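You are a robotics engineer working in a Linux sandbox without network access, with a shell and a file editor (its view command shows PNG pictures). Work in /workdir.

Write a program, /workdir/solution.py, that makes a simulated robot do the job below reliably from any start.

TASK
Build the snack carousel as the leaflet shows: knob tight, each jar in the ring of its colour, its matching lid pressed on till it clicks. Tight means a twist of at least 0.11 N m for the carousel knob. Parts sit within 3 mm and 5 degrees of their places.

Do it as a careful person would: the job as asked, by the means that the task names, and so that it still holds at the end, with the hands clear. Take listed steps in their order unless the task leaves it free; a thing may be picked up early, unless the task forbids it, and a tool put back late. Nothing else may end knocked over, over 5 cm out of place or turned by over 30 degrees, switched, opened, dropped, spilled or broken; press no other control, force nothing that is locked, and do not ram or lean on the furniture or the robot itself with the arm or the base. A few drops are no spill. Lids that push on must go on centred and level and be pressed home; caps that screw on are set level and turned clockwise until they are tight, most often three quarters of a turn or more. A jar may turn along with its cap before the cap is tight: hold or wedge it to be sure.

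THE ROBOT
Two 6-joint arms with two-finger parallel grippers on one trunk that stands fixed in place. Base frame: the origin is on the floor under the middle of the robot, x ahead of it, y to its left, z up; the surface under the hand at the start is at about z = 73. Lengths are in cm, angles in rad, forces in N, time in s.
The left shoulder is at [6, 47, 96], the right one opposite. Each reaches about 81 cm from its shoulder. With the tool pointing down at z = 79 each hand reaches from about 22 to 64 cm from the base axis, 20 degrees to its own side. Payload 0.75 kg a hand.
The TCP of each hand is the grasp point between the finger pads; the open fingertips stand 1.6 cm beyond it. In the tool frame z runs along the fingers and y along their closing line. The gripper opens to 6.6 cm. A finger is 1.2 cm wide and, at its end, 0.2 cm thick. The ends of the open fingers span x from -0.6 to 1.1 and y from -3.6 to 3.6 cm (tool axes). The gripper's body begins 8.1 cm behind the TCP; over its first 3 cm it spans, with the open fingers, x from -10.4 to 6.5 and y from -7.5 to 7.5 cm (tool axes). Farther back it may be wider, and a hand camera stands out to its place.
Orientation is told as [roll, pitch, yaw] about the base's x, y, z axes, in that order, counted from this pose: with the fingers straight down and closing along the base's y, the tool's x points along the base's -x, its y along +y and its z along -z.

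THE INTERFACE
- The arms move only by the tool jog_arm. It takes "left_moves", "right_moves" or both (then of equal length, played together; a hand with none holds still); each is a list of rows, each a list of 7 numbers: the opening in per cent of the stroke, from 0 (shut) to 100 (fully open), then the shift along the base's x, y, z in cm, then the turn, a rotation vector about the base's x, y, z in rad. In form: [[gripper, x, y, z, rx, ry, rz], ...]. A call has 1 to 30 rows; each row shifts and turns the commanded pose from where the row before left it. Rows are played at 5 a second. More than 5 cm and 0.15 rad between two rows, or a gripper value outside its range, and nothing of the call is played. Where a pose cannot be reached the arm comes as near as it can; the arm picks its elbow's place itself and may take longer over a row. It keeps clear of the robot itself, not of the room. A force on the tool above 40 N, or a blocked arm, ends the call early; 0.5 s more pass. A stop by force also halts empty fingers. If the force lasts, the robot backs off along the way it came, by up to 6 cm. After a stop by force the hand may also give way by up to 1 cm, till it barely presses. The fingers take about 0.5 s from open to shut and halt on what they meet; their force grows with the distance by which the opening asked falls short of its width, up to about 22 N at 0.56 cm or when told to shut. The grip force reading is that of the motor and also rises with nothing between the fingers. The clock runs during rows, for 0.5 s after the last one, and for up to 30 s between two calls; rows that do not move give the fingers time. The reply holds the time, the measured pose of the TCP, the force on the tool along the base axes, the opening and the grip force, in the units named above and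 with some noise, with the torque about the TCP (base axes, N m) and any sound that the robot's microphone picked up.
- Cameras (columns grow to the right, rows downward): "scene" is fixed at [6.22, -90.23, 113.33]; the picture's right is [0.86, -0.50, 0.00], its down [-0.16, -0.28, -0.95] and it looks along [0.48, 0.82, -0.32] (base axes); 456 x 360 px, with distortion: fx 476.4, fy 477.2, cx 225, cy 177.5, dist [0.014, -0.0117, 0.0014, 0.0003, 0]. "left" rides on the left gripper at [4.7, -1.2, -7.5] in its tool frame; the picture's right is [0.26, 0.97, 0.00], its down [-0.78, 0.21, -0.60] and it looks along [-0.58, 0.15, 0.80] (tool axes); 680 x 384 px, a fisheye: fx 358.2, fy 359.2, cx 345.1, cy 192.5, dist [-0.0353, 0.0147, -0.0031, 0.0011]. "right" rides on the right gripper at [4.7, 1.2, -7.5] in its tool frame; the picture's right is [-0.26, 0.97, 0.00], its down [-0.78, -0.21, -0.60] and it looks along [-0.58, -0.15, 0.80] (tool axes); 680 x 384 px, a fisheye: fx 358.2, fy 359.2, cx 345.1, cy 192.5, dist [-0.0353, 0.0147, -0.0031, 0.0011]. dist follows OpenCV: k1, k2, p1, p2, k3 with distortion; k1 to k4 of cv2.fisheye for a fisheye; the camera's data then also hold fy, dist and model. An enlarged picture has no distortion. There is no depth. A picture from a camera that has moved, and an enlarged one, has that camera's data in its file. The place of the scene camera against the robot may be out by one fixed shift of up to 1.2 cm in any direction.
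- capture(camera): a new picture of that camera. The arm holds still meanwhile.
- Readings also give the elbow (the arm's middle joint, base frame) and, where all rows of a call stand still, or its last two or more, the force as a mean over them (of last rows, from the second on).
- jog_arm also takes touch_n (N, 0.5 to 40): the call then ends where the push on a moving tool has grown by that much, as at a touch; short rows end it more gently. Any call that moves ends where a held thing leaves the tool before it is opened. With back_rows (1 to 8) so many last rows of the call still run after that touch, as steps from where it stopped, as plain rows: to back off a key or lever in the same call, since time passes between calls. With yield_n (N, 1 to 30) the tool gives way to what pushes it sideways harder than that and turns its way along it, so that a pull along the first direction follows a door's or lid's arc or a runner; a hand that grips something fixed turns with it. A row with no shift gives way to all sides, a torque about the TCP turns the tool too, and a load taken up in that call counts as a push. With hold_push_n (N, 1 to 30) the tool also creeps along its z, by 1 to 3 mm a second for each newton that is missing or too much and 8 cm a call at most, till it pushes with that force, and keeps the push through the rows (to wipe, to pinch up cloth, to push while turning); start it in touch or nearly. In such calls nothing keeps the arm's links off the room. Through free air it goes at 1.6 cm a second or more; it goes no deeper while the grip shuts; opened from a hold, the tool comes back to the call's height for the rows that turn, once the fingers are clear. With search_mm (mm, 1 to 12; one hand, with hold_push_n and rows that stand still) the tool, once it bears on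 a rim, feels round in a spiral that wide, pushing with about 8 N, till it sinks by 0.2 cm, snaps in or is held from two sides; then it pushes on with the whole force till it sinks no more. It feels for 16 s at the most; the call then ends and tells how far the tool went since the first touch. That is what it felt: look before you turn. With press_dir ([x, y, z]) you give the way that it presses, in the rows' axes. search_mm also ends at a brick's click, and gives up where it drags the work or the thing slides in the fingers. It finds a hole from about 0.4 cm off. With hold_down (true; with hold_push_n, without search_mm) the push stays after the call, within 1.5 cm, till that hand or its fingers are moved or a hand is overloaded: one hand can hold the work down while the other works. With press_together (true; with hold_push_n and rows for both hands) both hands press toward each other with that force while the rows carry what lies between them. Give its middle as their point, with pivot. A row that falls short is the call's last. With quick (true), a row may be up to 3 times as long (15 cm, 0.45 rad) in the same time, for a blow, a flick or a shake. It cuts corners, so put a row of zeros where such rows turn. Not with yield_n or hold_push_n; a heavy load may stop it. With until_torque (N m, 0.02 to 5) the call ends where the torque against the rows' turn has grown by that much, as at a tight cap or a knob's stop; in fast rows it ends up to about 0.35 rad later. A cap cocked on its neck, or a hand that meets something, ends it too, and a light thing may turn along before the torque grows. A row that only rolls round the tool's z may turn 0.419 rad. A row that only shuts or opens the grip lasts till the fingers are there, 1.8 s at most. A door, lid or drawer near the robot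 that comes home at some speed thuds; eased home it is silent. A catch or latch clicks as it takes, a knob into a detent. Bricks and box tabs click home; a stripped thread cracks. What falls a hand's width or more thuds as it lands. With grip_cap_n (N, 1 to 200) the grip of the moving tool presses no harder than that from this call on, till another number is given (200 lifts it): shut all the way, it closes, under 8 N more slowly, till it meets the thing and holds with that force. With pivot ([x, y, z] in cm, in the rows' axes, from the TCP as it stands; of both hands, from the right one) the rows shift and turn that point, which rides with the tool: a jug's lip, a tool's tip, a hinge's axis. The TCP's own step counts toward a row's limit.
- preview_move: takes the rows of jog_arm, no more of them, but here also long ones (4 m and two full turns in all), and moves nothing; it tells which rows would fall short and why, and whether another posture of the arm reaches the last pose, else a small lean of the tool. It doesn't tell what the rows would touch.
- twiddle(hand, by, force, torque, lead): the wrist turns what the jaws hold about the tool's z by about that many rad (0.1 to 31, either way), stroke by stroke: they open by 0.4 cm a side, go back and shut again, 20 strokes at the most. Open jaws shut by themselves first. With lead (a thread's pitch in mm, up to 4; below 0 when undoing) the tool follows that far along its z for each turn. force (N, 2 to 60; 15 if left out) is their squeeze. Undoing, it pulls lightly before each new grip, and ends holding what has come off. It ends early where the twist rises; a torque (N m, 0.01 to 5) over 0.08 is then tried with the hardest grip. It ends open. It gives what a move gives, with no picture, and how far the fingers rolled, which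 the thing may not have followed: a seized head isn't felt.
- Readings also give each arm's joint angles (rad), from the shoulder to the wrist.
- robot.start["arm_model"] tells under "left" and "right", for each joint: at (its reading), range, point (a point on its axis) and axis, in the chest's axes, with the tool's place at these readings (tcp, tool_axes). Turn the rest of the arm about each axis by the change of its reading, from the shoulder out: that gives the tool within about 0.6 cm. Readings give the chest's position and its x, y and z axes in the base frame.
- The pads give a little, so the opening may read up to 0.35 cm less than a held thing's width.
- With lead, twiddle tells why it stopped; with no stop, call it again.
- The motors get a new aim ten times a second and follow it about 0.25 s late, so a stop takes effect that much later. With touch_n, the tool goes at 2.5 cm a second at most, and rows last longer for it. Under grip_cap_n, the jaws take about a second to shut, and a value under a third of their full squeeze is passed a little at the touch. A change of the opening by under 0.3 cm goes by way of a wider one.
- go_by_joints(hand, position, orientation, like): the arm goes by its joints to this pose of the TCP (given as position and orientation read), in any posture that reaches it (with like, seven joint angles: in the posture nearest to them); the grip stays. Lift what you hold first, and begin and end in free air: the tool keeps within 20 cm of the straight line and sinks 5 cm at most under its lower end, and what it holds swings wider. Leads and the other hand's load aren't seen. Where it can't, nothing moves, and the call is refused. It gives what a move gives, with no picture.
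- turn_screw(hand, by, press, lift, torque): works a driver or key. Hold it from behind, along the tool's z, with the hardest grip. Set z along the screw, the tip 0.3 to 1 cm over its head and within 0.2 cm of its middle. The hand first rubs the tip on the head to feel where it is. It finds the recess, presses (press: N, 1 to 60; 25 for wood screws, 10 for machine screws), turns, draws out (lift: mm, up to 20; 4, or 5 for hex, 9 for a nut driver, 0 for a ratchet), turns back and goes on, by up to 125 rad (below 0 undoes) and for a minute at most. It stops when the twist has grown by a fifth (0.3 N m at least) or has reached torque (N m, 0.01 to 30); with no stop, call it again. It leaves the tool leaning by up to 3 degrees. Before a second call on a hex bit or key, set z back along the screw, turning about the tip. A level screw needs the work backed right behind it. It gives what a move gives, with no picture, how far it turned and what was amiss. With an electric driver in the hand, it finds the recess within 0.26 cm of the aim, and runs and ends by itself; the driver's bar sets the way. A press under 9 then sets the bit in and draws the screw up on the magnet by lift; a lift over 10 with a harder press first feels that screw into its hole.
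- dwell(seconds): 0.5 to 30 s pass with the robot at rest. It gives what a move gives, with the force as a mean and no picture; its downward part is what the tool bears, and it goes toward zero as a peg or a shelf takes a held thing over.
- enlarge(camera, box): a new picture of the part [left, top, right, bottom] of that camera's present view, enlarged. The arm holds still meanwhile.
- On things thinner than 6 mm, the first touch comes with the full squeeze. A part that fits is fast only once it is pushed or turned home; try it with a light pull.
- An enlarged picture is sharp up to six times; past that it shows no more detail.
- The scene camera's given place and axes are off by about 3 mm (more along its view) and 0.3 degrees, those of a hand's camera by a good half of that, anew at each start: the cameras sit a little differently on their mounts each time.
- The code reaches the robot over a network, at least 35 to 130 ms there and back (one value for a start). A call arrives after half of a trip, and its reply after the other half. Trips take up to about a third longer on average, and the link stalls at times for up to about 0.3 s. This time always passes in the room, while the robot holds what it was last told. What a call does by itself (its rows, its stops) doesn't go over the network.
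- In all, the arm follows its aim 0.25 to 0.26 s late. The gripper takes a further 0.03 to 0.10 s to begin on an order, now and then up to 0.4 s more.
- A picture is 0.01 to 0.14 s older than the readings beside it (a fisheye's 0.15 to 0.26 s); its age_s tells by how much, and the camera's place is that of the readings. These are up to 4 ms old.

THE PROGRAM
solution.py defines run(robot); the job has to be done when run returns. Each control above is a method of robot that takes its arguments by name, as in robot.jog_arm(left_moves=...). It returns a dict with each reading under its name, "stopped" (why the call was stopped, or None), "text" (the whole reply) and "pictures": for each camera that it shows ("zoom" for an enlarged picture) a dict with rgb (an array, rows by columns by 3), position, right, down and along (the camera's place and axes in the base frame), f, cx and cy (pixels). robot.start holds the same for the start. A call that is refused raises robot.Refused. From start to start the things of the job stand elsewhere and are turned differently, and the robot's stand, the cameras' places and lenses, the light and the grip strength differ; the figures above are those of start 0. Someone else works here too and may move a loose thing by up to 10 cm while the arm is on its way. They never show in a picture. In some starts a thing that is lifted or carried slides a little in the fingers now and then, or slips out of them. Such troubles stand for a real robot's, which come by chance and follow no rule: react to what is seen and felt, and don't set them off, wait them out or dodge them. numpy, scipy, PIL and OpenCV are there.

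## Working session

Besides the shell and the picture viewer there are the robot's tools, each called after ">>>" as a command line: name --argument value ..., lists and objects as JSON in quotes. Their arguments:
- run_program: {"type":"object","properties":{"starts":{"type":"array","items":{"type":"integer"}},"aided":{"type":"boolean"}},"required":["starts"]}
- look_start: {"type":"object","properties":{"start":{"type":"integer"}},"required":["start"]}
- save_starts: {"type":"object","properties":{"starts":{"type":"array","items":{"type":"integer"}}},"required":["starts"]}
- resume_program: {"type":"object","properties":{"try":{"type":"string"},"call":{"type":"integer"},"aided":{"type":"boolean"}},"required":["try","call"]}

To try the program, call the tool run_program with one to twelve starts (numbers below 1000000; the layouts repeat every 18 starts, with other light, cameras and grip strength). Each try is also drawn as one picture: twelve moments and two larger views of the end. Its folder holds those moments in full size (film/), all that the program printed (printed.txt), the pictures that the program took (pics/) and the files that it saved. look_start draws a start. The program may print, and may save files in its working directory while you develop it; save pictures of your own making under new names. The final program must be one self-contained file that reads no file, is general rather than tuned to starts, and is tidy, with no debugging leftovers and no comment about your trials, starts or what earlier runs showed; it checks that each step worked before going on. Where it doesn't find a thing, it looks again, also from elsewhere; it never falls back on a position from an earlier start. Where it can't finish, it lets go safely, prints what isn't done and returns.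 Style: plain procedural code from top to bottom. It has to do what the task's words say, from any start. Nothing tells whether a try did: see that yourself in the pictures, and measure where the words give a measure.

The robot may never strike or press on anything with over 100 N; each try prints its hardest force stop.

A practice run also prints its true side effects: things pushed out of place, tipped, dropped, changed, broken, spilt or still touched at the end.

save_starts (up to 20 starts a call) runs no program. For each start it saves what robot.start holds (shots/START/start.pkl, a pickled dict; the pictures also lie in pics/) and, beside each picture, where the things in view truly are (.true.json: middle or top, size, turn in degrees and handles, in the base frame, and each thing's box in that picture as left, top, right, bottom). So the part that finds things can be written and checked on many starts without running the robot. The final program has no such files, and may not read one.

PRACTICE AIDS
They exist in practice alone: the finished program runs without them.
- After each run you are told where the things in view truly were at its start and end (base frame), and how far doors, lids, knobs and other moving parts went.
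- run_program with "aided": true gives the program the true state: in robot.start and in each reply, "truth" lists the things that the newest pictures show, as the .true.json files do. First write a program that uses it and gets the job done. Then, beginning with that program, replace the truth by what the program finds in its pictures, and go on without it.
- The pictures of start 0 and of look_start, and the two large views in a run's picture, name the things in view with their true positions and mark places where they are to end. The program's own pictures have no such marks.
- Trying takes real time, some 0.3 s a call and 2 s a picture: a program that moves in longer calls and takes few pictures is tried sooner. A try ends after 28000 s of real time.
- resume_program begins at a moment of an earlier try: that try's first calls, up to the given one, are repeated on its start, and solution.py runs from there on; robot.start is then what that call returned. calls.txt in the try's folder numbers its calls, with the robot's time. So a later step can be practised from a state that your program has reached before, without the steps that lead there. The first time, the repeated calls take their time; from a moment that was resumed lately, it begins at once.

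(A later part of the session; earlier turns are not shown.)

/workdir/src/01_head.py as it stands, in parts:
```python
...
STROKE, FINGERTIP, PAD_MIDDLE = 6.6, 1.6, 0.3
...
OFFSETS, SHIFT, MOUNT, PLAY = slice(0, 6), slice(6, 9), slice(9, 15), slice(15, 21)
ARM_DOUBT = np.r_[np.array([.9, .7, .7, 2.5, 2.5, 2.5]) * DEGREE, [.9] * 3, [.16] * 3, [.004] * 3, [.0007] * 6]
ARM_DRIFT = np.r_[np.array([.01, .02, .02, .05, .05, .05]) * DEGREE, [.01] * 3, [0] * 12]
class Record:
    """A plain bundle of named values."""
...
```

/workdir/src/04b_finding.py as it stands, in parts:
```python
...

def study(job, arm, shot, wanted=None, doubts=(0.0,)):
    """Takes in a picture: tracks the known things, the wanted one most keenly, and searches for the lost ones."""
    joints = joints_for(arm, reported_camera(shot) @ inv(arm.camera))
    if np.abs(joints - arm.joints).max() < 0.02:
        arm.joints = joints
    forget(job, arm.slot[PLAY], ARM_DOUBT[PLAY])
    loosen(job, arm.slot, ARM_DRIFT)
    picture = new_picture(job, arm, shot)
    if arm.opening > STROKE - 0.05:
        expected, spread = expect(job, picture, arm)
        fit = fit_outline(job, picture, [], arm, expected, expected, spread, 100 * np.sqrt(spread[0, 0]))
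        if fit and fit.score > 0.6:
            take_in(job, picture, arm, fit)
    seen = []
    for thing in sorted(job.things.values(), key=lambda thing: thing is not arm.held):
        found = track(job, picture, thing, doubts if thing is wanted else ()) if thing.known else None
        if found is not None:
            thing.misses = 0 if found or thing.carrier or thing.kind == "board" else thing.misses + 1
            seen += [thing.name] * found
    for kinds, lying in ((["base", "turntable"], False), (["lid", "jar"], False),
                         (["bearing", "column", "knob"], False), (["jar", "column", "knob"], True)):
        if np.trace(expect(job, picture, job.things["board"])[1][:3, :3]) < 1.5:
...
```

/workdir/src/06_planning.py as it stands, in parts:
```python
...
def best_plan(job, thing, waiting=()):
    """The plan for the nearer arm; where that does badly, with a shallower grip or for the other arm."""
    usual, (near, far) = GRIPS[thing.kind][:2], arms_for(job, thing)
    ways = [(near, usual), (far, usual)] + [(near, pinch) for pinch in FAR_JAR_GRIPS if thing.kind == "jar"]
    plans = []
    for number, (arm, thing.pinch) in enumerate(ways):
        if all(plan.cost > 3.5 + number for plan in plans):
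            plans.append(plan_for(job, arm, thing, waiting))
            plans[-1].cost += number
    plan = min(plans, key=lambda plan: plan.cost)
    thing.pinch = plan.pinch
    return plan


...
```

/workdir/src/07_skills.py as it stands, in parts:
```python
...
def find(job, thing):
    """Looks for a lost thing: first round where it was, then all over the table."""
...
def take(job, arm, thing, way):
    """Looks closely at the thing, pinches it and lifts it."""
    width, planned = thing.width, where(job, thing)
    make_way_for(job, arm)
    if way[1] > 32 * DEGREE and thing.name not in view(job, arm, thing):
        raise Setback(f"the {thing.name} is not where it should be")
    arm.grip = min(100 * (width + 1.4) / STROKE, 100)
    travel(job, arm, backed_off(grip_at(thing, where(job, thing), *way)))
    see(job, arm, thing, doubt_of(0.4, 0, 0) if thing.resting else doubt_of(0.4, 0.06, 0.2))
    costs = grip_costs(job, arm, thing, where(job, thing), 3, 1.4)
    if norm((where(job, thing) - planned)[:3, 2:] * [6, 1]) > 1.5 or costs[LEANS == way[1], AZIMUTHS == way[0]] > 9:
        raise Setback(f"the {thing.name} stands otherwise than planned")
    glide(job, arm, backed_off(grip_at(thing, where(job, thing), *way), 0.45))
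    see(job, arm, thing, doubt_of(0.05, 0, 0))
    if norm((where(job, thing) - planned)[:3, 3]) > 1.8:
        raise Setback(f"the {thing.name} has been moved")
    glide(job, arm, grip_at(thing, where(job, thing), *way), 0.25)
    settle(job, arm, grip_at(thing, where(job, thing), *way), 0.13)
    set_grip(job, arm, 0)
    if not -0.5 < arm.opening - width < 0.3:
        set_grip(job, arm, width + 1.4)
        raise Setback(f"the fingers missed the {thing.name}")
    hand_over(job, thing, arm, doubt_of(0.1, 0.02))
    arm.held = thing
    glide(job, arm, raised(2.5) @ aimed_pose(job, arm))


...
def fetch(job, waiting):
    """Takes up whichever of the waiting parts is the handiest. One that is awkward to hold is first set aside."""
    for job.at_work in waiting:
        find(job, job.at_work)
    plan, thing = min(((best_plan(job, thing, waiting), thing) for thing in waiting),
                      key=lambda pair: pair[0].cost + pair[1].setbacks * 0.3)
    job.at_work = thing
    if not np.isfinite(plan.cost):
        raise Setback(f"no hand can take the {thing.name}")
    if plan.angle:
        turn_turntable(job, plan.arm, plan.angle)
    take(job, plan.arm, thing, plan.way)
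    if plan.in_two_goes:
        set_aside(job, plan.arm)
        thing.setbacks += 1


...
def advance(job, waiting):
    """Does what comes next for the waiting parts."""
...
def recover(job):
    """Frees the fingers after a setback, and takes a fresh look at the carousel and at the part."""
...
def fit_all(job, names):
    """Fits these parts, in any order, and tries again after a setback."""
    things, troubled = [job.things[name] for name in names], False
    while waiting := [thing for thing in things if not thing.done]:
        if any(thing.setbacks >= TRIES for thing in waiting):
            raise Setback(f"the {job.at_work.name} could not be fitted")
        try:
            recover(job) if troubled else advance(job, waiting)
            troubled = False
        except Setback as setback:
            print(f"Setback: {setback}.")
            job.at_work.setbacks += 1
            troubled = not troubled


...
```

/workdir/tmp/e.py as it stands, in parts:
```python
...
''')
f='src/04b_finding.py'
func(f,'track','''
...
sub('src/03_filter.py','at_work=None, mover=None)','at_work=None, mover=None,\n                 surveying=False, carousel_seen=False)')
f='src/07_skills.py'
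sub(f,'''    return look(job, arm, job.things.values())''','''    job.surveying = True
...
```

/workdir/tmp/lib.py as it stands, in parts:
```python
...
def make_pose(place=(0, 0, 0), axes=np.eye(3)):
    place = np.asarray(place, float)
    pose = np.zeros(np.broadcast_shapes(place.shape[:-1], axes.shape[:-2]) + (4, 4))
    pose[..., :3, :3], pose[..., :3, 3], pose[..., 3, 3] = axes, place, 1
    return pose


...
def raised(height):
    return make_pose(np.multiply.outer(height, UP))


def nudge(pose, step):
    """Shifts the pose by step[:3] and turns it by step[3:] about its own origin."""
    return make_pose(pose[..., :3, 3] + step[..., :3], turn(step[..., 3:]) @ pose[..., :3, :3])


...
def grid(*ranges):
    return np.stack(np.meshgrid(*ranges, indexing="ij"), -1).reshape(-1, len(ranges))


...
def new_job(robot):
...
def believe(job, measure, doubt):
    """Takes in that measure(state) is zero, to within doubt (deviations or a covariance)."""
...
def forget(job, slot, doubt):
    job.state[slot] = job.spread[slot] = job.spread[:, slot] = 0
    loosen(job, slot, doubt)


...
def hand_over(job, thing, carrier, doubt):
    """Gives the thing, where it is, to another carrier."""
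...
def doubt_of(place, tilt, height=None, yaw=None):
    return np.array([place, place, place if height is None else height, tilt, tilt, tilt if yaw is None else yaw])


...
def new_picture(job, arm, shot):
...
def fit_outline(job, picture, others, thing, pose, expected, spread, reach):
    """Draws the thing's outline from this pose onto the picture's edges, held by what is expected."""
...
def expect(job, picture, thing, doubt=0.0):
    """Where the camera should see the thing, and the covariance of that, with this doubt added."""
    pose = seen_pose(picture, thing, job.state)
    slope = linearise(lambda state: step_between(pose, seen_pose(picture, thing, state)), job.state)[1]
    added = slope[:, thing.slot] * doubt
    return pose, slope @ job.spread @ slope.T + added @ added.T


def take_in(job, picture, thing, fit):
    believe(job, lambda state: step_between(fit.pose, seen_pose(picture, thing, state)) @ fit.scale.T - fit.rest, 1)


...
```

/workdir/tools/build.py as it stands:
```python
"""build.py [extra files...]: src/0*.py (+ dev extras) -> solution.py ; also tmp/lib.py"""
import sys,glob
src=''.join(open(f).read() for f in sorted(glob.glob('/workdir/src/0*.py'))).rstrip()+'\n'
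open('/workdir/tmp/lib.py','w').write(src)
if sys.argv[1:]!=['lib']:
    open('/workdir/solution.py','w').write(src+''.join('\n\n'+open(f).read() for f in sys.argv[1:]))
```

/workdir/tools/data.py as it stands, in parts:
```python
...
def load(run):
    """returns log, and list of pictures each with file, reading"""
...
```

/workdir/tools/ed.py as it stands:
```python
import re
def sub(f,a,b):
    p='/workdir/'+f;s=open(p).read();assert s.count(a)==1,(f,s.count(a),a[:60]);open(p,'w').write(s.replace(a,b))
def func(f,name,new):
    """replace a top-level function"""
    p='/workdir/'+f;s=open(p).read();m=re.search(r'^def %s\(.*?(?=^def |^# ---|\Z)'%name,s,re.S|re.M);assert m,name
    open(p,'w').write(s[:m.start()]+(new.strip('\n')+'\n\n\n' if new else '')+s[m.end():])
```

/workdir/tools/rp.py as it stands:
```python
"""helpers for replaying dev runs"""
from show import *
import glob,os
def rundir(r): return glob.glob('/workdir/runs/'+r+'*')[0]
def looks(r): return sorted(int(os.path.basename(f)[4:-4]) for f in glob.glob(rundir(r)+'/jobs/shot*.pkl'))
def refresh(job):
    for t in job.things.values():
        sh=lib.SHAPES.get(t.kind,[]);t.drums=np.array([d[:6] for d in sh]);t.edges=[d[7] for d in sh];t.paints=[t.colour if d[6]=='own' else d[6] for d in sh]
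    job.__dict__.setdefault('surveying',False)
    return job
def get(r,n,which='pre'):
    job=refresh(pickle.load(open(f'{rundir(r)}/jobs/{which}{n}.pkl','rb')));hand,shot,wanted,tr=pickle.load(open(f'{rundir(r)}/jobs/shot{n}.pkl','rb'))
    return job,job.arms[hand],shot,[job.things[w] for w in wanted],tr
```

```bash
cd /workdir/tools && python3 - <<'E'
from ed import *
sub('src/04b_finding.py','''    if arm.opening > STROKE - 0.05:
        expected, spread = expect(job, picture, arm)
        fit = fit_outline(job, picture, [], arm, expected, expected, spread, 100 * np.sqrt(spread[0, 0]))
        if fit and fit.score > 0.6:
            take_in(job, picture, arm, fit)
''','''    if arm.opening > STROKE - 0.05:
        fit_fingers(job, picture, arm)
''')
sub('src/04b_finding.py','def study(job','''def fit_fingers(job, picture, arm):
    """Finds the open fingers in the picture, which tells how the camera sits on the hand."""
    expected, spread = expect(job, picture, arm)
    unsure = np.sqrt(spread[0, 0])
    shifts = unsure * grid(*[[0, -1.7, 1.7] if unsure > 0.05 else [0]] * 3)
    fits = [fit_outline(job, picture, [], arm, pose, expected, spread, 50 * unsure)
            for pose in make_pose(shifts) @ expected]
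    fit = max(filter(None, fits), key=lambda fit: fit.score)
    if fit.score > 0.82:
        take_in(job, picture, arm, fit)


def study(job''')
sub('src/01_head.py','[.9] * 3, [.16] * 3','[.9] * 3, [.19] * 3')
E
python3 build.py lib; cat > fingers2.py <<'E'
from rp import *
F=[];fo=lib.fit_outline
def spy(*a):
    f=fo(*a);F.append(f);return f
lib.fit_outline=spy
def one(tag,job,arm,shot):
    forget(job,arm.slot,ARM_DOUBT)
    F.clear();pic=new_picture(job,arm,shot);t0=time.time();lib.fit_fingers(job,pic,arm);G=sorted(F,key=lambda f:-f.score);b=G[0]
    other=[f for f in G if norm(f.pose[:3,3]-b.pose[:3,3])>.08]
    return f'{tag} {arm.name[0]} {job.state[arm.slot[MOUNT]][:3]} {b.score:.2f} n{len(G)-len(other)} 2nd {other[0].score if other else 0:.2f}'
for n in (3,5,7):
    job,arm,shot,w,tr=get('021_start12',n);print(one('r12',job,arm,shot))
for s in sorted(int(os.path.basename(d)) for d in glob.glob('/workdir/shots/*')):
    st=pickle.load(open(f'/workdir/shots/{s}/start.pkl','rb'));job=new_job(Record(start=st))
    print(' | '.join(one(s,job,arm,st['pictures'][arm.name]) for arm in job.arms.values()))
E
OMP_NUM_THREADS=1 python3 fingers2.py
```

```text
r12 r [ 0.15  0.36 -0.01] 0.97 n7 2nd 0.66
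r12 r [ 0.15  0.36 -0.01] 0.96 n6 2nd 0.68
r12 r [ 0.15  0.36 -0.01] 0.97 n6 2nd 0.72
0 l [ 0.22 -0.01 -0.23] 0.92 n9 2nd 0.71 | 0 r [-0.08  0.32 -0.08] 0.98 n7 2nd 0.72
1 l [0. 0. 0.] 0.82 n10 2nd 0.68 | 1 r [ 0.03 -0.27 -0.01] 0.91 n14 2nd 0.47
2 l [-0.    0.03 -0.11] 0.96 n17 2nd 0.69 | 2 r [-0.02  0.11 -0.05] 0.92 n13 2nd 0.70
3 l [-0.04  0.06 -0.2 ] 0.90 n15 2nd 0.53 | 3 r [0. 0. 0.] 0.81 n7 2nd 0.43
4 l [-0.05 -0.    0.1 ] 0.91 n15 2nd 0.66 | 4 r [-0.06  0.16  0.15] 0.95 n12 2nd 0.65
5 l [ 0.24  0.11 -0.39] 0.93 n8 2nd 0.72 | 5 r [-0.26 -0.05 -0.21] 0.92 n13 2nd 0.68
6 l [ 0.27 -0.09 -0.21] 0.94 n10 2nd 0.65 | 6 r [ 0.05 -0.14  0.15] 0.98 n12 2nd 0.78
7 l [ 0.08 -0.09 -0.06] 0.95 n18 2nd 0.38 | 7 r [-0.07 -0.07 -0.15] 0.96 n17 2nd 0.52
8 l [-0.02 -0.1  -0.05] 0.93 n14 2nd 0.67 | 8 r [ 0.01 -0.08  0.08] 0.86 n17 2nd 0.67
9 l [ 0.03 -0.06 -0.17] 0.94 n11 2nd 0.55 | 9 r [-0.01 -0.02 -0.15] 0.90 n15 2nd 0.59
10 l [0.05 0.12 0.07] 0.98 n16 2nd 0.70 | 10 r [ 0.13  0.23 -0.15] 0.82 n10 2nd 0.70
11 l [-0.08  0.29 -0.  ] 0.95 n13 2nd 0.42 | 11 r [-0.03  0.04  0.21] 0.92 n20 2nd 0.68
12 l [ 0.35 -0.02 -0.34] 0.93 n7 2nd 0.73 | 12 r [ 0.14  0.36 -0.02] 0.97 n7 2nd 0.69
13 l [ 0.11  0.09 -0.  ] 0.98 n13 2nd 0.70 | 13 r [-0.08  0.18 -0.25] 0.97 n10 2nd 0.73
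14 l [ 0.03  0.09 -0.27] 0.96 n15 2nd 0.72 | 14 r [ 0.01 -0.05  0.13] 0.96 n17 2nd 0.67
15 l [ 0.03  0.05 -0.09] 0.83 n18 2nd 0.71 | 15 r [ 0.26 -0.04 -0.06] 0.85 n10 2nd 0.69
16 l [-0.34  0.19  0.28] 0.97 n16 2nd 0.78 | 16 r [-0.17  0.06  0.2 ] 0.96 n17 2nd 0.50
17 l [ 0.1   0.12 -0.12] 0.91 n14 2nd 0.46 | 17 r [-0.15 -0.1  -0.13] 0.98 n16 2nd 0.51
18 l [-0.23  0.06 -0.02] 0.93 n14 2nd 0.50 | 18 r [-0.11 -0.1  -0.02] 0.89 n15 2nd 0.64
19 l [-0.14  0.    0.03] 0.87 n16 2nd 0.72 | 19 r [-0.19  0.28 -0.01] 0.85 n9 2nd 0.69
20 l [ 0.27  0.03 -0.33] 0.96 n8 2nd 0.75 | 20 r [0.04 0.29 0.07] 0.90 n10 2nd 0.69
21 l [ 0.02 -0.15 -0.13] 0.96 n14 2nd 0.72 | 21 r [-0.04 -0.21 -0.16] 0.94 n14 2nd 0.50
22 l [ 0.16 -0.03 -0.2 ] 0.93 n11 2nd 0.71 | 22 r [ 0.24  0.22 -0.18] 0.94 n9 2nd 0.64
23 l [ 0.05  0.07 -0.06] 0.96 n14 2nd 0.60 | 23 r [-0.03 -0.17 -0.15] 0.84 n9 2nd 0.72
24 l [-0.14  0.06  0.2 ] 0.96 n9 2nd 0.74 | 24 r [ 0.13  0.18 -0.07] 0.98 n14 2nd 0.61
25 l [-0.26 -0.09  0.27] 0.94 n13 2nd 0.57 | 25 r [0.26 0.02 0.09] 0.97 n10 2nd 0.65
26 l [ 0.12  0.09 -0.23] 0.87 n10 2nd 0.55 | 26 r [ 0.02  0.24 -0.16] 0.83 n9 2nd 0.67
27 l [0.02 0.31 0.02] 0.96 n12 2nd 0.49 | 27 r [ 0.02  0.03 -0.12] 0.96 n16 2nd 0.70
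28 l [ 0.08 -0.06  0.02] 0.96 n17 2nd 0.59 | 28 r [ 0.02  0.17 -0.03] 0.88 n13 2nd 0.57
29 l [-0.03 -0.05  0.04] 0.86 n17 2nd 0.48 | 29 r [-0.01 -0.07 -0.02] 0.86 n17 2nd 0.70
30 l [-0.19  0.09  0.04] 0.94 n16 2nd 0.70 | 30 r [-0.02 -0.   -0.17] 0.93 n15 2nd 0.73
31 l [ 0.14  0.13 -0.32] 0.92 n10 2nd 0.69 | 31 r [ 0.1   0.22 -0.17] 0.95 n9 2nd 0.70
32 l [-0.04 -0.07  0.14] 0.92 n19 2nd 0.64 | 32 r [-0.14  0.17 -0.09] 0.97 n15 2nd 0.37
33 l [-0.01 -0.04  0.09] 0.95 n18 2nd 0.63 | 33 r [ 0.07 -0.05 -0.19] 0.87 n12 2nd 0.72
34 l [ 0.08  0.04 -0.07] 0.89 n14 2nd 0.63 | 34 r [-0.16 -0.09  0.15] 0.91 n19 2nd 0.39
35 l [-0.24  0.12  0.04] 0.92 n16 2nd 0.33 | 35 r [ 0.04 -0.08  0.05] 0.95 n16 2nd 0.43
39 l [-0.05  0.04 -0.  ] 0.89 n20 2nd 0.36 | 39 r [ 0.07 -0.04  0.21] 0.91 n16 2nd 0.51
57 l [-0.02  0.1   0.14] 0.89 n17 2nd 0.47 | 57 r [-0.07  0.19 -0.01] 0.97 n12 2nd 0.69
```

```bash
cd /workdir/tools && python3 - <<'E'
from ed import *
sub('src/04b_finding.py','fit.score > 0.82','fit.score > 0.78')
sub('src/07_skills.py','''    hand_over(job, thing, arm, doubt_of(0.1, 0.02))
    arm.held = thing
''','''    hand_over(job, thing, arm, doubt_of(0.12, 0.02))
    believe(job, lambda state: (nudge(thing.anchor, state[..., thing.slot]) @ raised(thing.pinch[0]))[..., 1:2, 3], 0.04)
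    arm.held = thing
''')
sub('src/07_skills.py','''            recover(job) if troubled else advance(job, waiting)
''','''            if troubled:
                recover(job)
            else:
                advance(job, waiting)
''')
sub('src/07_skills.py','''    for job.at_work in waiting:
        find(job, job.at_work)
''','''    for thing in waiting:
        job.at_work = thing
        find(job, thing)
''')
sub('src/06_planning.py','''    for number, (arm, thing.pinch) in enumerate(ways):
        if all(plan.cost > 3.5 + number for plan in plans):
''','''    for number, (arm, pinch) in enumerate(ways):
        if all(plan.cost > 3.5 + number for plan in plans):
            thing.pinch = pinch
''')
E
python3 build.py dev/harness.py 2>&1 || (cd /workdir && python3 tools/build.py dev/harness.py); OMP_NUM_THREADS=1 python3 dry.py 3 1 | cut -c1-400
```

```text
Traceback (most recent call last):
  File "/workdir/tools/build.py", line 6, in <module>
    open('/workdir/solution.py','w').write(src+''.join('\n\n'+open(f).read() for f in sys.argv[1:]))
                                               ~~~~~~~^^^^^^^^^^^^^^^^^^^^^^^^^^^^^^^^^^^^^^^^^^^^^
  File "/workdir/tools/build.py", line 6, in <genexpr>
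    open('/workdir/solution.py','w').write(src+''.join('\n\n'+open(f).read() for f in sys.argv[1:]))
                                                              ~~~~^^^
FileNotFoundError: [Errno 2] No such file or directory: 'dev/harness.py'
The carousel is built.
== 3 cpu 25 t 811 calls 406 pics 126 undone [] be l 20/30>-50 | tu l 10/30>-50 | co l -150/35>-50 | kn l 50/30>-10 | blja r -50/10>40 | sw58 | grja r 50/10>40 | sw81 | sw27 | reja r 20/15>50 | sw54 | sw18 | puja r -80/40>20 | yeja r 20/45 | aside | sw-54 | sw-54 | yeja r 50/10>50 | yeli r 30/10>50 | grli r 30/25>40 | reli r 90/25>50 | sw81 | sw27 | puli r 30/15>50 | sw54 | sw54 | blli r -30/10>50
The carousel is built.
== 1 cpu 27 t 646 calls 319 pics 105 undone [] be l -110/25>-50 | tu l -70/25>-50 | co l -10/25>-50 | kn l -130/25>0 | reja r 30/5>50 | yeja r 40/10>100 | sw134 | puja r 50/5>50 | sw72 | grja r 30/10>50 | blja r 30/35>80 | grli r 30/5>50 | blli r -20/5>40 | yeli r 110/25>50 | sw-144 | reli r 70/10>40 | puli r -50/5>50
```

>>> run_program --starts '[3,2,1,6]' --aided true

```text
start 3: the program ran to its end; ended at 1507 s after 769 calls; force stops 0; side effects: none; picture: runs/022_start3/film.png
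truly, at the start (base frame, cm): carousel base middle [52.0, 0.0, 81.0], turned -90.0 degrees; bearing ring middle [32.6, 12.7, 74.3], turned 49.0 degrees; carousel turntable middle [53.8, 24.4, 75.8], turned 174.0 degrees; carousel column middle [29.0, 21.4, 76.0], turned 113.0 degrees; red snack jar middle [53.0, -32.1, 77.4], turned 156.0 degrees; yellow snack jar middle [76.2, -33.3, 76.5], turned 154.0 degrees; green snack jar middle [31.7, -11.7, 77.4], turned 141.0 degrees; blue snack jar middle [39.7, -44.3, 76.5], turned 167.0 degrees; purple snack jar middle [62.3, -43.0, 75.7], turned 177.0 degrees; carousel knob middle [34.9, 24.4, 75.5], turned -164.0 degrees; red jar lid middle [35.3, -2.4, 75.2], turned 23.0 degrees; yellow jar lid middle [41.8, -24.9, 75.2], turned -90.0 degrees; green jar lid middle [61.4, -28.6, 75.2], turned 78.0 degrees; blue jar lid middle [31.7, -26.7, 75.2], turned -51.0 degrees; purple jar lid middle [50.3, -21.6, 75.2], turned 127.0 degrees; carousel board middle [48.5, 0.0, 73.4], turned -90.0 degrees
truly, at the end (base frame, cm): carousel base middle [52.2, -0.2, 81.0], turned -92.0 degrees; carousel turntable middle [52.2, -0.2, 78.6], turned 133.0 degrees; carousel column middle [52.2, -0.1, 83.6], turned 15.0 degrees; red snack jar middle [57.3, 4.7, 80.6], turned -34.0 degrees; yellow snack jar middle [49.2, 6.3, 80.5], turned 56.0 degrees; green snack jar middle [45.3, -1.0, 80.7], turned 159.0 degrees; blue snack jar middle [50.9, -7.0, 80.9], turned -77.0 degrees; purple snack jar middle [58.4, -3.4, 80.8], turned 129.0 degrees; carousel knob middle [52.2, -0.2, 88.4], turned 125.0 degrees; red jar lid middle [57.3, 4.9, 84.4], turned -124.0 degrees; yellow jar lid middle [49.2, 6.4, 84.4], turned -180.0 degrees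; green jar lid middle [45.3, -0.9, 84.6], turned 109.0 degrees; blue jar lid middle [50.8, -6.9, 84.7], turned 22.0 degrees; purple jar lid middle [58.4, -3.3, 84.7], turned -62.0 degrees
o tu reli yeli reja yeja | miss []
< bring_over misfit [0.31 1.21 0.77] lag -0.01 snap err [0.04 0.06 0.01] tilt 3
  look 667 r puli bo tu reli reja yeja | miss []
< ease_down misfit [0.1  0.04 0.53] lag -0.09  err [-0.11 -0.08 -0.06] tilt 2
< press_on misfit [ 0.35 -0.22  0.59] lag -0.35 snap err [ 0.02 -0.3  -0.12] tilt 2
  look 676 r bo tu reli yeli puli yeja grja blja co | miss []
< check_seated misfit [ 0.02 -0.02  0.4 ] lag -0.05 snap err [-0.05 -0.03  0.08] tilt 2
> advance @676 
> turn_turntable @676 right 149.0
  look 678 r bo tu puja | miss []
> view_carousel @682 right
  look 685 r bo tu reli grli puli yeja grja blja puja co kn | miss []
  look 687 r bo tu grli blja | miss []
> view_carousel @690 right
  look 693 r bo tu reli yeli grli puli reja yeja grja blja puja co kn | miss []
  look 695 r bo tu grli grja | miss []
> view_carousel @698 right
  look 701 r bo tu reli yeli grli puli reja yeja grja blja puja co kn | miss []
  look 703 r bo tu grja | miss []
> view_carousel @706 right
  look 709 r bo tu yeli grli puli reja grja blja puja co kn | miss []
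> take @709 right green lid [20. 15.]
  look 711 r bo grli | miss []
  look 713 r bo grli | miss []
> advance @716 
> bring_over @716 right 50.0
  look 718 r grli bo tu yeli puli blja puja | miss []
  look 720 r grli bo tu reli yeli blja puja | miss []
< bring_over misfit [0.05 1.55 0.16] lag -0.02 snap err [ 0.05 -0.01 -0.06] tilt 2
  look 729 r grli bo tu reli yeli blja | miss []
< ease_down misfit [0.01 0.17 0.11] lag 0.03  err [ 0.02  0.02 -0.03] tilt 2
< press_on misfit [ 0.12 -0.19  0.41] lag -0.33 snap err [ 0.02 -0.07 -0.09] tilt 2
  look 739 r bo tu reli yeli grli puli reja yeja blja puja co | miss []
< check_seated misfit [ 0.02 -0.02  0.32] lag -0.03 snap err [ 0.07  0.   -0.02] tilt 2
> advance @739 
> take @739 right blue lid [-30.  15.]
  look 741 r bo blli | miss []
  look 743 r bo blli | miss []
> advance @746 
> bring_over @746 right 40.0
  look 748 r blli bo tu yeli grli puli | miss []
  look 750 r blli bo tu yeli grli puli | miss []
< bring_over misfit [0.23 1.66 0.41] lag 0.03 snap err [0.14 0.   0.05] tilt 3
  look 759 r blli bo tu grli puli | miss []
< ease_down misfit [0.03 0.1  0.06] lag -0.03  err [-0.05  0.03 -0.01] tilt 3
< press_on misfit [ 0.28 -0.15  0.76] lag -0.27 snap err [ 0.04 -0.15 -0.04] tilt 2
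  look 768 r bo tu yeli grli blli puli yeja puja | miss []
< check_seated misfit [ 0.02 -0.02  0.37] lag 0.01 snap err [ 0.06 -0.02  0.08] tilt 2
The carousel is built.

start 2: the program ran to its end; ended at 1089 s after 563 calls; force stops 0; side effects: none; picture: runs/022_start2/film.png
truly, at the start (base frame, cm): carousel base middle [42.0, 5.0, 81.0], turned -90.0 degrees; bearing ring middle [22.8, 27.3, 74.3], turned -67.0 degrees; carousel turntable middle [43.0, 29.5, 75.8], turned -65.0 degrees; carousel column middle [26.1, 14.4, 76.9], turned 32.0 degrees; red snack jar middle [51.9, -19.4, 77.4], turned 164.0 degrees; yellow snack jar middle [42.0, -13.6, 77.4], turned -112.0 degrees; green snack jar middle [51.0, -11.5, 77.4], turned -92.0 degrees; blue snack jar middle [53.4, -29.2, 77.4], turned -7.0 degrees; purple snack jar middle [35.4, -31.9, 77.4], turned 98.0 degrees; carousel knob middle [25.6, 34.1, 75.5], turned 73.0 degrees; red jar lid middle [33.9, -11.9, 75.2], turned 94.0 degrees; yellow jar lid middle [37.5, -22.2, 75.2], turned -19.0 degrees; green jar lid middle [25.8, -31.8, 75.2], turned 53.0 degrees; blue jar lid middle [22.6, -22.4, 75.2], turned 68.0 degrees; purple jar lid middle [25.2, 4.6, 75.2], turned -107.0 degrees; carousel board middle [38.5, 5.0, 73.4], turned -90.0 degrees
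truly, at the end (base frame, cm): carousel base middle [42.2, 5.1, 81.0], turned -91.0 degrees; carousel turntable middle [42.2, 5.1, 78.6], turned -74.0 degrees; carousel column middle [42.2, 5.1, 83.6], turned 70.0 degrees; red snack jar middle [35.5, 3.3, 80.8], turned 110.0 degrees; yellow snack jar middle [42.0, -1.9, 80.9], turned -38.0 degrees; green snack jar middle [48.8, 2.8, 80.7], turned 5.0 degrees; blue snack jar middle [46.5, 10.7, 80.5], turned -153.0 degrees; purple snack jar middle [38.3, 10.9, 80.6], turned 64.0 degrees; carousel knob middle [42.2, 5.1, 88.4], turned -88.0 degrees; red jar lid middle [35.6, 3.4, 84.7], turned 20.0 degrees; yellow jar lid middle [42.0, -1.8, 84.8], turned 19.0 degrees; green jar lid middle [48.8, 2.9, 84.6], turned -148.0 degrees; blue jar lid middle [46.6, 10.8, 84.4], turned -165.0 degrees; purple jar lid middle [38.4, 11.0, 84.4], turned 29.0 degrees
_carousel @454 right
  look 457 r bo tu blli puli reja grja puja co kn | miss []
> take @457 right red lid [50. 10.]
  look 459 r bo ba tu reli yeli reja | miss []
  look 461 r bo ba tu reli yeli reja | miss []
> advance @464 
> bring_over @464 right 50.0
  look 466 r reli bo tu blli puli blja | miss []
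  look 468 r reli bo tu blli puli reja blja | miss []
< bring_over misfit [0.06 1.35 0.08] lag 0.01 snap err [ 0.18 -0.02 -0.05] tilt 2
  look 475 r reli bo tu blli puli | miss []
< ease_down misfit [0.08 0.26 0.4 ] lag 0.10  err [-0.07  0.01 -0.04] tilt 2
< press_on misfit [ 0.27 -0.18  0.68] lag -0.33 snap err [ 0.07 -0.16 -0.17] tilt 1
  look 485 r bo tu reli blli puli yeja blja co | miss []
< check_seated misfit [ 0.01 -0.03  0.34] lag 0.08 snap err [-0.07 -0.    0.07] tilt 2
> advance @485 
> turn_turntable @485 right -73.0
  look 487 r bo tu puja | miss []
> view_carousel @490 right
  look 493 r bo tu reli blli puli reja yeja grja blja co kn | miss []
  look 495 r bo ba tu reja puja | miss []
> view_carousel @499 right
  look 502 r bo tu reli puli reja yeja grja blja co kn | miss []
> take @502 right yellow lid [10. 10.]
  look 504 r bo ba tu yeli | miss []
  look 506 r bo yeli | miss []
> advance @509 
> bring_over @509 right 50.0
  look 511 r yeli bo tu reli puli yeja puja | miss []
  look 513 r yeli bo tu reli puli yeja puja | miss []
< bring_over misfit [0.1  1.23 0.08] lag 0.01 snap err [ 0.12  0.   -0.07] tilt 2
  look 522 r yeli bo tu reli puli | miss []
< ease_down misfit [0.07 0.19 0.29] lag 0.04  err [-0.01  0.   -0.01] tilt 2
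< press_on misfit [ 0.43 -0.52  0.4 ] lag -0.66 snap err [ 0.09 -0.23 -0.51] tilt 2
  look 533 r bo tu reli yeli puli grja puja | miss []
< check_seated misfit [ 0.02 -0.03  0.25] lag 0.01 snap err [-0.03 -0.03  0.07] tilt 2
> advance @533 
> take @533 right green lid [-100.   30.]
  look 536 r bo grli | miss []
  look 538 r bo grli | miss []
> advance @541 
> bring_over @541 right 60.0
  look 544 r grli blli puli blja kn | miss []
  look 546 r grli blli puli blja kn | miss []
< bring_over misfit [0.01 1.26 0.25] lag 0.00 snap err [ 0.15 -0.06 -0.04] tilt 3
  look 552 r grli tu blli blja co kn | miss []
< ease_down misfit [0.19 0.1  0.87] lag -0.16  err [-0.18 -0.02 -0.  ] tilt 3
< press_on misfit [ 0.45 -0.18  0.63] lag -0.42 snap err [-0.01 -0.43 -0.07] tilt 1
  look 562 r bo grli blli puli blja kn | miss []
< check_seated misfit [ 0.01 -0.01  0.21] lag 0.12 snap err [ 0.03 -0.01 -0.01] tilt 2
The carousel is built.

start 1: the program ran to its end; ended at 1181 s after 616 calls; force stops 0; side effects: none; picture: runs/022_start1/film.png
truly, at the start (base frame, cm): carousel base middle [47.0, 0.0, 81.0], turned -90.0 degrees; bearing ring middle [32.0, 15.0, 74.3], turned -90.0 degrees; carousel turntable middle [47.2, 30.5, 75.8], turned -87.0 degrees; carousel column middle [49.8, 16.0, 76.9], turned -106.0 degrees; red snack jar middle [39.8, -15.6, 77.4], turned -88.0 degrees; yellow snack jar middle [47.3, -16.5, 77.4], turned -106.0 degrees; green snack jar middle [56.0, -16.5, 77.4], turned -92.0 degrees; blue snack jar middle [69.7, -23.3, 76.5], turned 85.0 degrees; purple snack jar middle [27.4, -20.7, 77.4], turned 94.0 degrees; carousel knob middle [27.4, 36.2, 75.5], turned -117.0 degrees; red jar lid middle [27.4, 6.0, 75.2], turned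 116.0 degrees; yellow jar lid middle [27.9, -4.9, 75.2], turned 167.0 degrees; green jar lid middle [37.3, -27.4, 75.2], turned 104.0 degrees; blue jar lid middle [44.0, -38.6, 75.1], turned -101.0 degrees; purple jar lid middle [39.7, -48.6, 74.3], turned -40.0 degrees; carousel board middle [43.5, 0.0, 73.4], turned -90.0 degrees
truly, at the end (base frame, cm): carousel base middle [47.1, 0.1, 81.0], turned -90.0 degrees; carousel turntable middle [47.1, 0.1, 78.6], turned 180.0 degrees; carousel column middle [47.1, 0.1, 83.6], turned -167.0 degrees; red snack jar middle [47.2, 7.2, 80.5], turned 135.0 degrees; yellow snack jar middle [40.5, 2.4, 80.7], turned -157.0 degrees; green snack jar middle [43.0, -5.5, 80.9], turned -95.0 degrees; blue snack jar middle [51.2, -5.6, 80.8], turned -162.0 degrees; purple snack jar middle [53.7, 2.2, 80.6], turned -158.0 degrees; carousel knob middle [47.1, 0.1, 88.4], turned -177.0 degrees; red jar lid middle [47.2, 7.3, 84.3], turned -52.0 degrees; yellow jar lid middle [40.5, 2.5, 84.5], turned 14.0 degrees; green jar lid middle [43.0, -5.4, 84.7], turned 124.0 degrees; blue jar lid middle [51.2, -5.5, 84.7], turned 7.0 degrees; purple jar lid middle [53.7, 2.3, 84.4], turned -48.0 degrees
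.02] tilt 2
> advance @512 
> take @512 right purple lid [-70.  15.]
  look 514 r puli | miss []
  look 516 r puli | miss []
> advance @519 
> bring_over @519 right 60.0
  look 522 r puli bo tu reli yeli yeja co kn | miss []
  look 524 r puli bo tu reli yeli yeja co kn | miss []
< bring_over misfit [0.02 1.44 0.1 ] lag -0.01 snap err [-0.01 -0.07  0.04] tilt 2
  look 533 r puli bo tu reli yeli co | miss []
< ease_down misfit [0.06 0.08 0.01] lag -0.06  err [-0.04  0.04 -0.02] tilt 2
< press_on misfit [ 0.18 -0.21  0.37] lag -0.35 snap err [-0.06 -0.06 -0.21] tilt 2
  look 543 r bo tu yeli puli grja blja co kn | miss []
< check_seated misfit [ 0.01 -0.02  0.41] lag -0.01 snap err [-0.06 -0.01  0.07] tilt 2
> advance @543 
> turn_turntable @543 right -145.0
  look 545 r bo tu reja | miss []
> view_carousel @547 right
  look 550 r bo tu reli yeli puli yeja grja blja puja co kn | miss []
  look 552 r bo tu yeja | miss []
> view_carousel @555 right
  look 558 r bo tu reli yeli grli puli yeja grja blja puja co kn | miss []
> take @558 right green lid [30.  5.]
  look 560 r bo grli blli | miss []
  look 562 r bo grli blli | miss []
> advance @566 
> bring_over @566 right 50.0
  look 568 r grli bo tu yeli puli yeja grja puja co kn | miss []
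  look 570 r grli bo tu yeli puli yeja grja puja co kn | miss []
< bring_over misfit [0.14 1.35 0.17] lag -0.02 snap err [-0.03 -0.06  0.05] tilt 3
  look 579 r grli bo tu yeli puli yeja puja co kn | miss []
< ease_down misfit [0.13 0.01 0.21] lag -0.13  err [ 0.02  0.03 -0.09] tilt 2
< press_on misfit [ 0.28 -0.3   0.8 ] lag -0.44 snap err [-0.13 -0.08 -0.3 ] tilt 2
  look 588 r bo tu yeli grli puli yeja blja puja co kn | miss []
< check_seated misfit [ 0.03 -0.02  0.16] lag 0.02 snap err [ 0.09 -0.01 -0.02] tilt 2
> advance @588 
> take @588 right blue lid [-70.  20.]
  look 590 r bo blli | miss []
  look 592 r bo blli | miss []
> advance @595 
> bring_over @595 right 40.0
  look 598 r blli bo tu reli co kn | miss []
  look 600 r blli bo tu reli reja puja co kn | miss []
< bring_over misfit [0.08 1.37 0.2 ] lag -0.00 snap err [-0.15 -0.03  0.07] tilt 1
  look 606 r blli bo tu reli reja puja co | miss []
< ease_down misfit [0.08 0.07 0.81] lag -0.13  err [-0.05  0.   -0.03] tilt 1
< press_on misfit [ 0.36 -0.27  0.66] lag -0.47 snap err [-0.13 -0.27 -0.16] tilt 2
  look 615 r bo tu reli blli reja puja co kn | miss []
< check_seated misfit [ 0.04 -0.02  0.41] lag -0.05 snap err [ 0.01 -0.06 -0.02] tilt 2
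The carousel is built.

start 6: the program ran to its end; ended at 1438 s after 785 calls; force stops 0; side effects: none; picture: runs/022_start6/film.png
truly, at the start (base frame, cm): carousel base middle [52.0, 5.0, 81.0], turned -90.0 degrees; bearing ring middle [57.4, 22.7, 74.3], turned -68.0 degrees; carousel turntable middle [50.6, 41.1, 75.8], turned -78.0 degrees; carousel column middle [36.3, 3.4, 76.9], turned -180.0 degrees; red snack jar middle [61.0, -20.2, 77.4], turned -120.0 degrees; yellow snack jar middle [52.3, -11.5, 77.4], turned -106.0 degrees; green snack jar middle [61.0, -11.5, 77.4], turned -92.0 degrees; blue snack jar middle [35.3, -15.5, 77.4], turned -92.0 degrees; purple snack jar middle [54.1, -35.0, 77.0], turned -167.0 degrees; carousel knob middle [29.5, 37.2, 74.6], turned 102.0 degrees; red jar lid middle [31.6, -4.2, 75.2], turned -66.0 degrees; yellow jar lid middle [46.9, -19.8, 75.2], turned -21.0 degrees; green jar lid middle [44.1, -34.0, 75.0], turned -12.0 degrees; blue jar lid middle [71.3, -27.7, 74.3], turned -134.0 degrees; purple jar lid middle [34.6, -25.6, 75.2], turned -39.0 degrees; carousel board middle [48.5, 5.0, 73.4], turned -90.0 degrees
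truly, at the end (base frame, cm): carousel base middle [52.9, 5.7, 81.0], turned -101.0 degrees; carousel turntable middle [52.9, 5.7, 78.6], turned -36.0 degrees; carousel column middle [52.9, 5.8, 83.6], turned -108.0 degrees; red snack jar middle [48.8, 0.1, 80.9], turned -62.0 degrees; yellow snack jar middle [57.1, 0.1, 80.8], turned -51.0 degrees; green snack jar middle [59.5, 8.0, 80.6], turned 43.0 degrees; blue snack jar middle [53.0, 12.8, 80.5], turned 91.0 degrees; purple snack jar middle [46.2, 8.0, 80.7], turned -140.0 degrees; carousel knob middle [52.9, 5.7, 88.4], turned -159.0 degrees; red jar lid middle [48.9, 0.3, 84.7], turned -115.0 degrees; yellow jar lid middle [57.1, 0.3, 84.7], turned -103.0 degrees; green jar lid middle [59.5, 8.1, 84.4], turned -2.0 degrees; blue jar lid middle [53.0, 12.9, 84.3], turned 110.0 degrees; purple jar lid middle [46.2, 8.1, 84.5], turned 97.0 degrees
t 1
  look 680 r grli bo tu blli puli reja co | miss []
Setback: the green lid caught on its way down.
> recover @680
> advance @680 
> bring_over @680 right 50.0
  look 682 r grli bo tu puli reja co kn | miss []
  look 684 r grli bo tu blli puli reja co kn | miss []
< bring_over misfit [0.02 1.33 0.13] lag 0.00  err [-0.14  0.11  0.02] tilt 1
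  look 695 r grli bo tu blli puli co | miss []
< ease_down misfit [0.26 0.04 0.25] lag -0.09  err [-0.15  0.07 -0.07] tilt 1
< press_on misfit [ 0.36 -0.04  0.45] lag -0.17 snap err [-0.36  0.06 -0.04] tilt 2
  look 704 r bo tu grli blli puli reja yeja co kn | miss []
< check_seated misfit [ 0.   -0.03  0.52] lag -0.01 snap err [-0.04 -0.01  0.07] tilt 2
> advance @704 
> turn_turntable @704 right -137.0
  look 706 r bo tu blja | miss []
> view_carousel @710 right
  look 713 r bo tu grli blli puli blja puja co kn yeli | miss []
  look 715 r bo tu puja | miss []
> view_carousel @718 right
  look 721 r bo tu yeli grli blli puli reja grja puja co kn | miss []
> take @721 right red lid [100.  25.]
  look 723 r bo ba tu reli reja | miss []
  look 725 r bo ba tu reli | miss []
> advance @728 
> bring_over @728 right 50.0
  look 730 r reli bo tu grli puli yeja puja kn | miss []
  look 732 r reli bo tu grli puli yeja puja kn | miss []
< bring_over misfit [0.16 1.35 0.16] lag 0.02 snap err [-0.08  0.01  0.04] tilt 2
  look 741 r reli bo tu grli puli yeja puja co kn | miss []
< ease_down misfit [0.02 0.1  0.23] lag -0.04  err [ 0.06 -0.04 -0.01] tilt 3
< press_on misfit [ 0.27 -0.16  0.88] lag -0.30 snap err [-0.19  0.06 -0.07] tilt 2
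  look 752 r bo tu reli grli puli yeja grja puja co kn | miss []
< check_seated misfit [ 0.03 -0.02  0.22] lag -0.12 snap err [-0.04 -0.13 -0.02] tilt 2
> advance @752 
> take @752 right yellow lid [120.  40.]
  look 755 r bo tu yeli yeja | miss []
  look 757 r bo tu yeli | miss []
  look 759 r bo tu yeli | miss []
> advance @764 
> bring_over @764 right 40.0
  look 766 r yeli grli blli co kn | miss []
  look 768 r yeli grli blli co kn | miss []
< bring_over misfit [0.07 1.3  0.34] lag 0.02 snap err [-0.15  0.03  0.1 ] tilt 2
  look 775 r yeli bo tu grli blli grja co | miss []
< ease_down misfit [0.1  0.2  0.51] lag -0.03  err [ 0.05  0.05 -0.1 ] tilt 2
< press_on misfit [ 0.18 -0.07  0.08] lag -0.29 snap err [-0.15 -0.16 -0.07] tilt 1
  look 784 r bo yeli grli blli grja co kn | miss []
< check_seated misfit [ 0.03 -0.02  0.19] lag -0.13 snap err [ 0.01 -0.16 -0.02] tilt 2
The carousel is built.
```

```bash
cd /workdir; for s in 3 2 1 6; do echo == $s; grep -E "^(Setback|> take|> tighten|> set_aside|> turn|> recover)" runs/022_start$s/printed.txt | sed -e 's/^> //' -e 's/ right / r /; s/ left / l /' | tr '\n' ';'; echo; done; cat tools/calls.py
```

```text
== 3
take @21 l bearing [-150.   35.];Setback: the bearing stands otherwise than planned.;recover @25;take @28 l bearing [40. 35.];take @63 l turntable [10. 35.];take @101 l column [50. 35.];Setback: the carousel is not where it was.;recover @115;Setback: the carousel is not where it was.;recover @123;set_aside @123 left;take @134 l column [10. 35.];take @166 l knob [60. 35.];tighten @191 l knob;take @397 r blue jar [-60.  10.];take @422 r green jar [ 0. 25.];turn_turntable @446 r -125.0;take @470 r red jar [10. 15.];take @490 r purple jar [-50.  50.];Setback: the purple jar is not where it should be.;recover @493;take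 @497 r purple jar [-90.  40.];turn_turntable @524 r -75.0;take @547 r yellow jar [20. 40.];take @571 r red lid [50. 15.];take @602 r yellow lid [-20.  15.];turn_turntable @629 r 69.0;take @645 r purple lid [30. 15.];turn_turntable @676 r 149.0;take @709 r green lid [20. 15.];take @739 r blue lid [-30.  15.];
== 2
take @21 l bearing [-150.   25.];take @56 l turntable [30. 25.];take @92 l column [-60.   5.];take @125 l knob [-150.   10.];tighten @149 l knob;take @247 r yellow jar [40. 10.];take @272 r green jar [60. 15.];turn_turntable @296 r 132.0;take @307 r red jar [30.  5.];take @332 r purple jar [-20.  10.];turn_turntable @357 r 73.0;take @366 r blue jar [20. 10.];take @389 r purple lid [130.  10.];take @419 r blue lid [150.  10.];turn_turntable @448 r -70.0;take @457 r red lid [50. 10.];turn_turntable @485 r -73.0;take @502 r yellow lid [10. 10.];take @533 r green lid [-100.   30.];
== 1
take @21 l bearing [10. 25.];take @57 l turntable [30. 25.];take @90 l column [ 0. 25.];take @118 l knob [60. 20.];tighten @140 l knob;take @297 r green jar [30. 10.];take @322 r yellow jar [30. 10.];turn_turntable @343 r -135.0;take @360 r purple jar [50.  5.];take @381 r blue jar [30. 35.];turn_turntable @408 r -110.0;take @423 r red jar [40. 10.];take @447 r red lid [70.  5.];take @481 r yellow lid [50. 15.];take @512 r purple lid [-70.  15.];turn_turntable @543 r -145.0;take @558 r green lid [30.  5.];take @588 r blue lid [-70.  20.];
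== 6
take @21 l bearing [ 0. 25.];Setback: the bearing is not where it should be.;recover @33;take @58 l turntable [40. 25.];take @90 l column [-30.  25.];take @120 l knob [-110.   20.];tighten @143 l knob;take @296 r yellow jar [60. 30.];Setback: the yellow jar caught on its way down.;recover @340;Setback: the yellow jar caught on its way down.;recover @376;set_aside @376 right;take @387 r green jar [60. 30.];turn_turntable @412 r 103.0;take @429 r red jar [40. 30.];take @455 r yellow jar [70. 25.];turn_turntable @476 r 112.0;take @493 r purple jar [-40.  25.];turn_turntable @516 r 75.0;take @524 r blue jar [90. 25.];take @551 r blue lid [30. 35.];take @595 r purple lid [130.  35.];take @632 r green lid [-90.  40.];Setback: the green lid caught on its way down.;recover @680;turn_turntable @704 r -137.0;take @721 r red lid [100.  25.];take @752 r yellow lid [120.  40.];
import pickle,sys,numpy as np
np.set_printoptions(precision=2,suppress=True,linewidth=200)
log=pickle.load(open(f'/workdir/runs/{sys.argv[1]}/log.pkl','rb'))
a,b=int(sys.argv[2]),int(sys.argv[3]);h=sys.argv[4];names=sys.argv[5:]
def short(n): return n.replace('carousel ','').replace(' snack','').replace('jar lid','lid').replace(' ring','')
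for i,(n,k,r) in enumerate(log):
    if not a<=i<=b: continue
    tr={short(t['name']):t for t in r.get('truth',[])}
    s=f'{i} {n[:3]} '
    if 'left_position' in r:
        s+=f"t{r['time_s']:.0f} r{len(k.get(h+'_moves',[]))} p{np.array(r[h+'_position'])} F{np.array(r[h+'_ft_force'])} op{r[h+'_opening']:.2f} g{r[h+'_gripper_force']:.0f} "
        s+=str({k:v for k,v in r.items() if not k.startswith(('left_','right_','left joints','right joints','chest','time_s','text','pictures','truth')) and v is not None} or '')
    for nm in names:
        t=tr.get(nm.replace('_',' '))
        if t: s+=f" | {nm[:4]} {t['centre']} y{t['yaw']:.0f} t{t['tilt']}"
    print(s)
```

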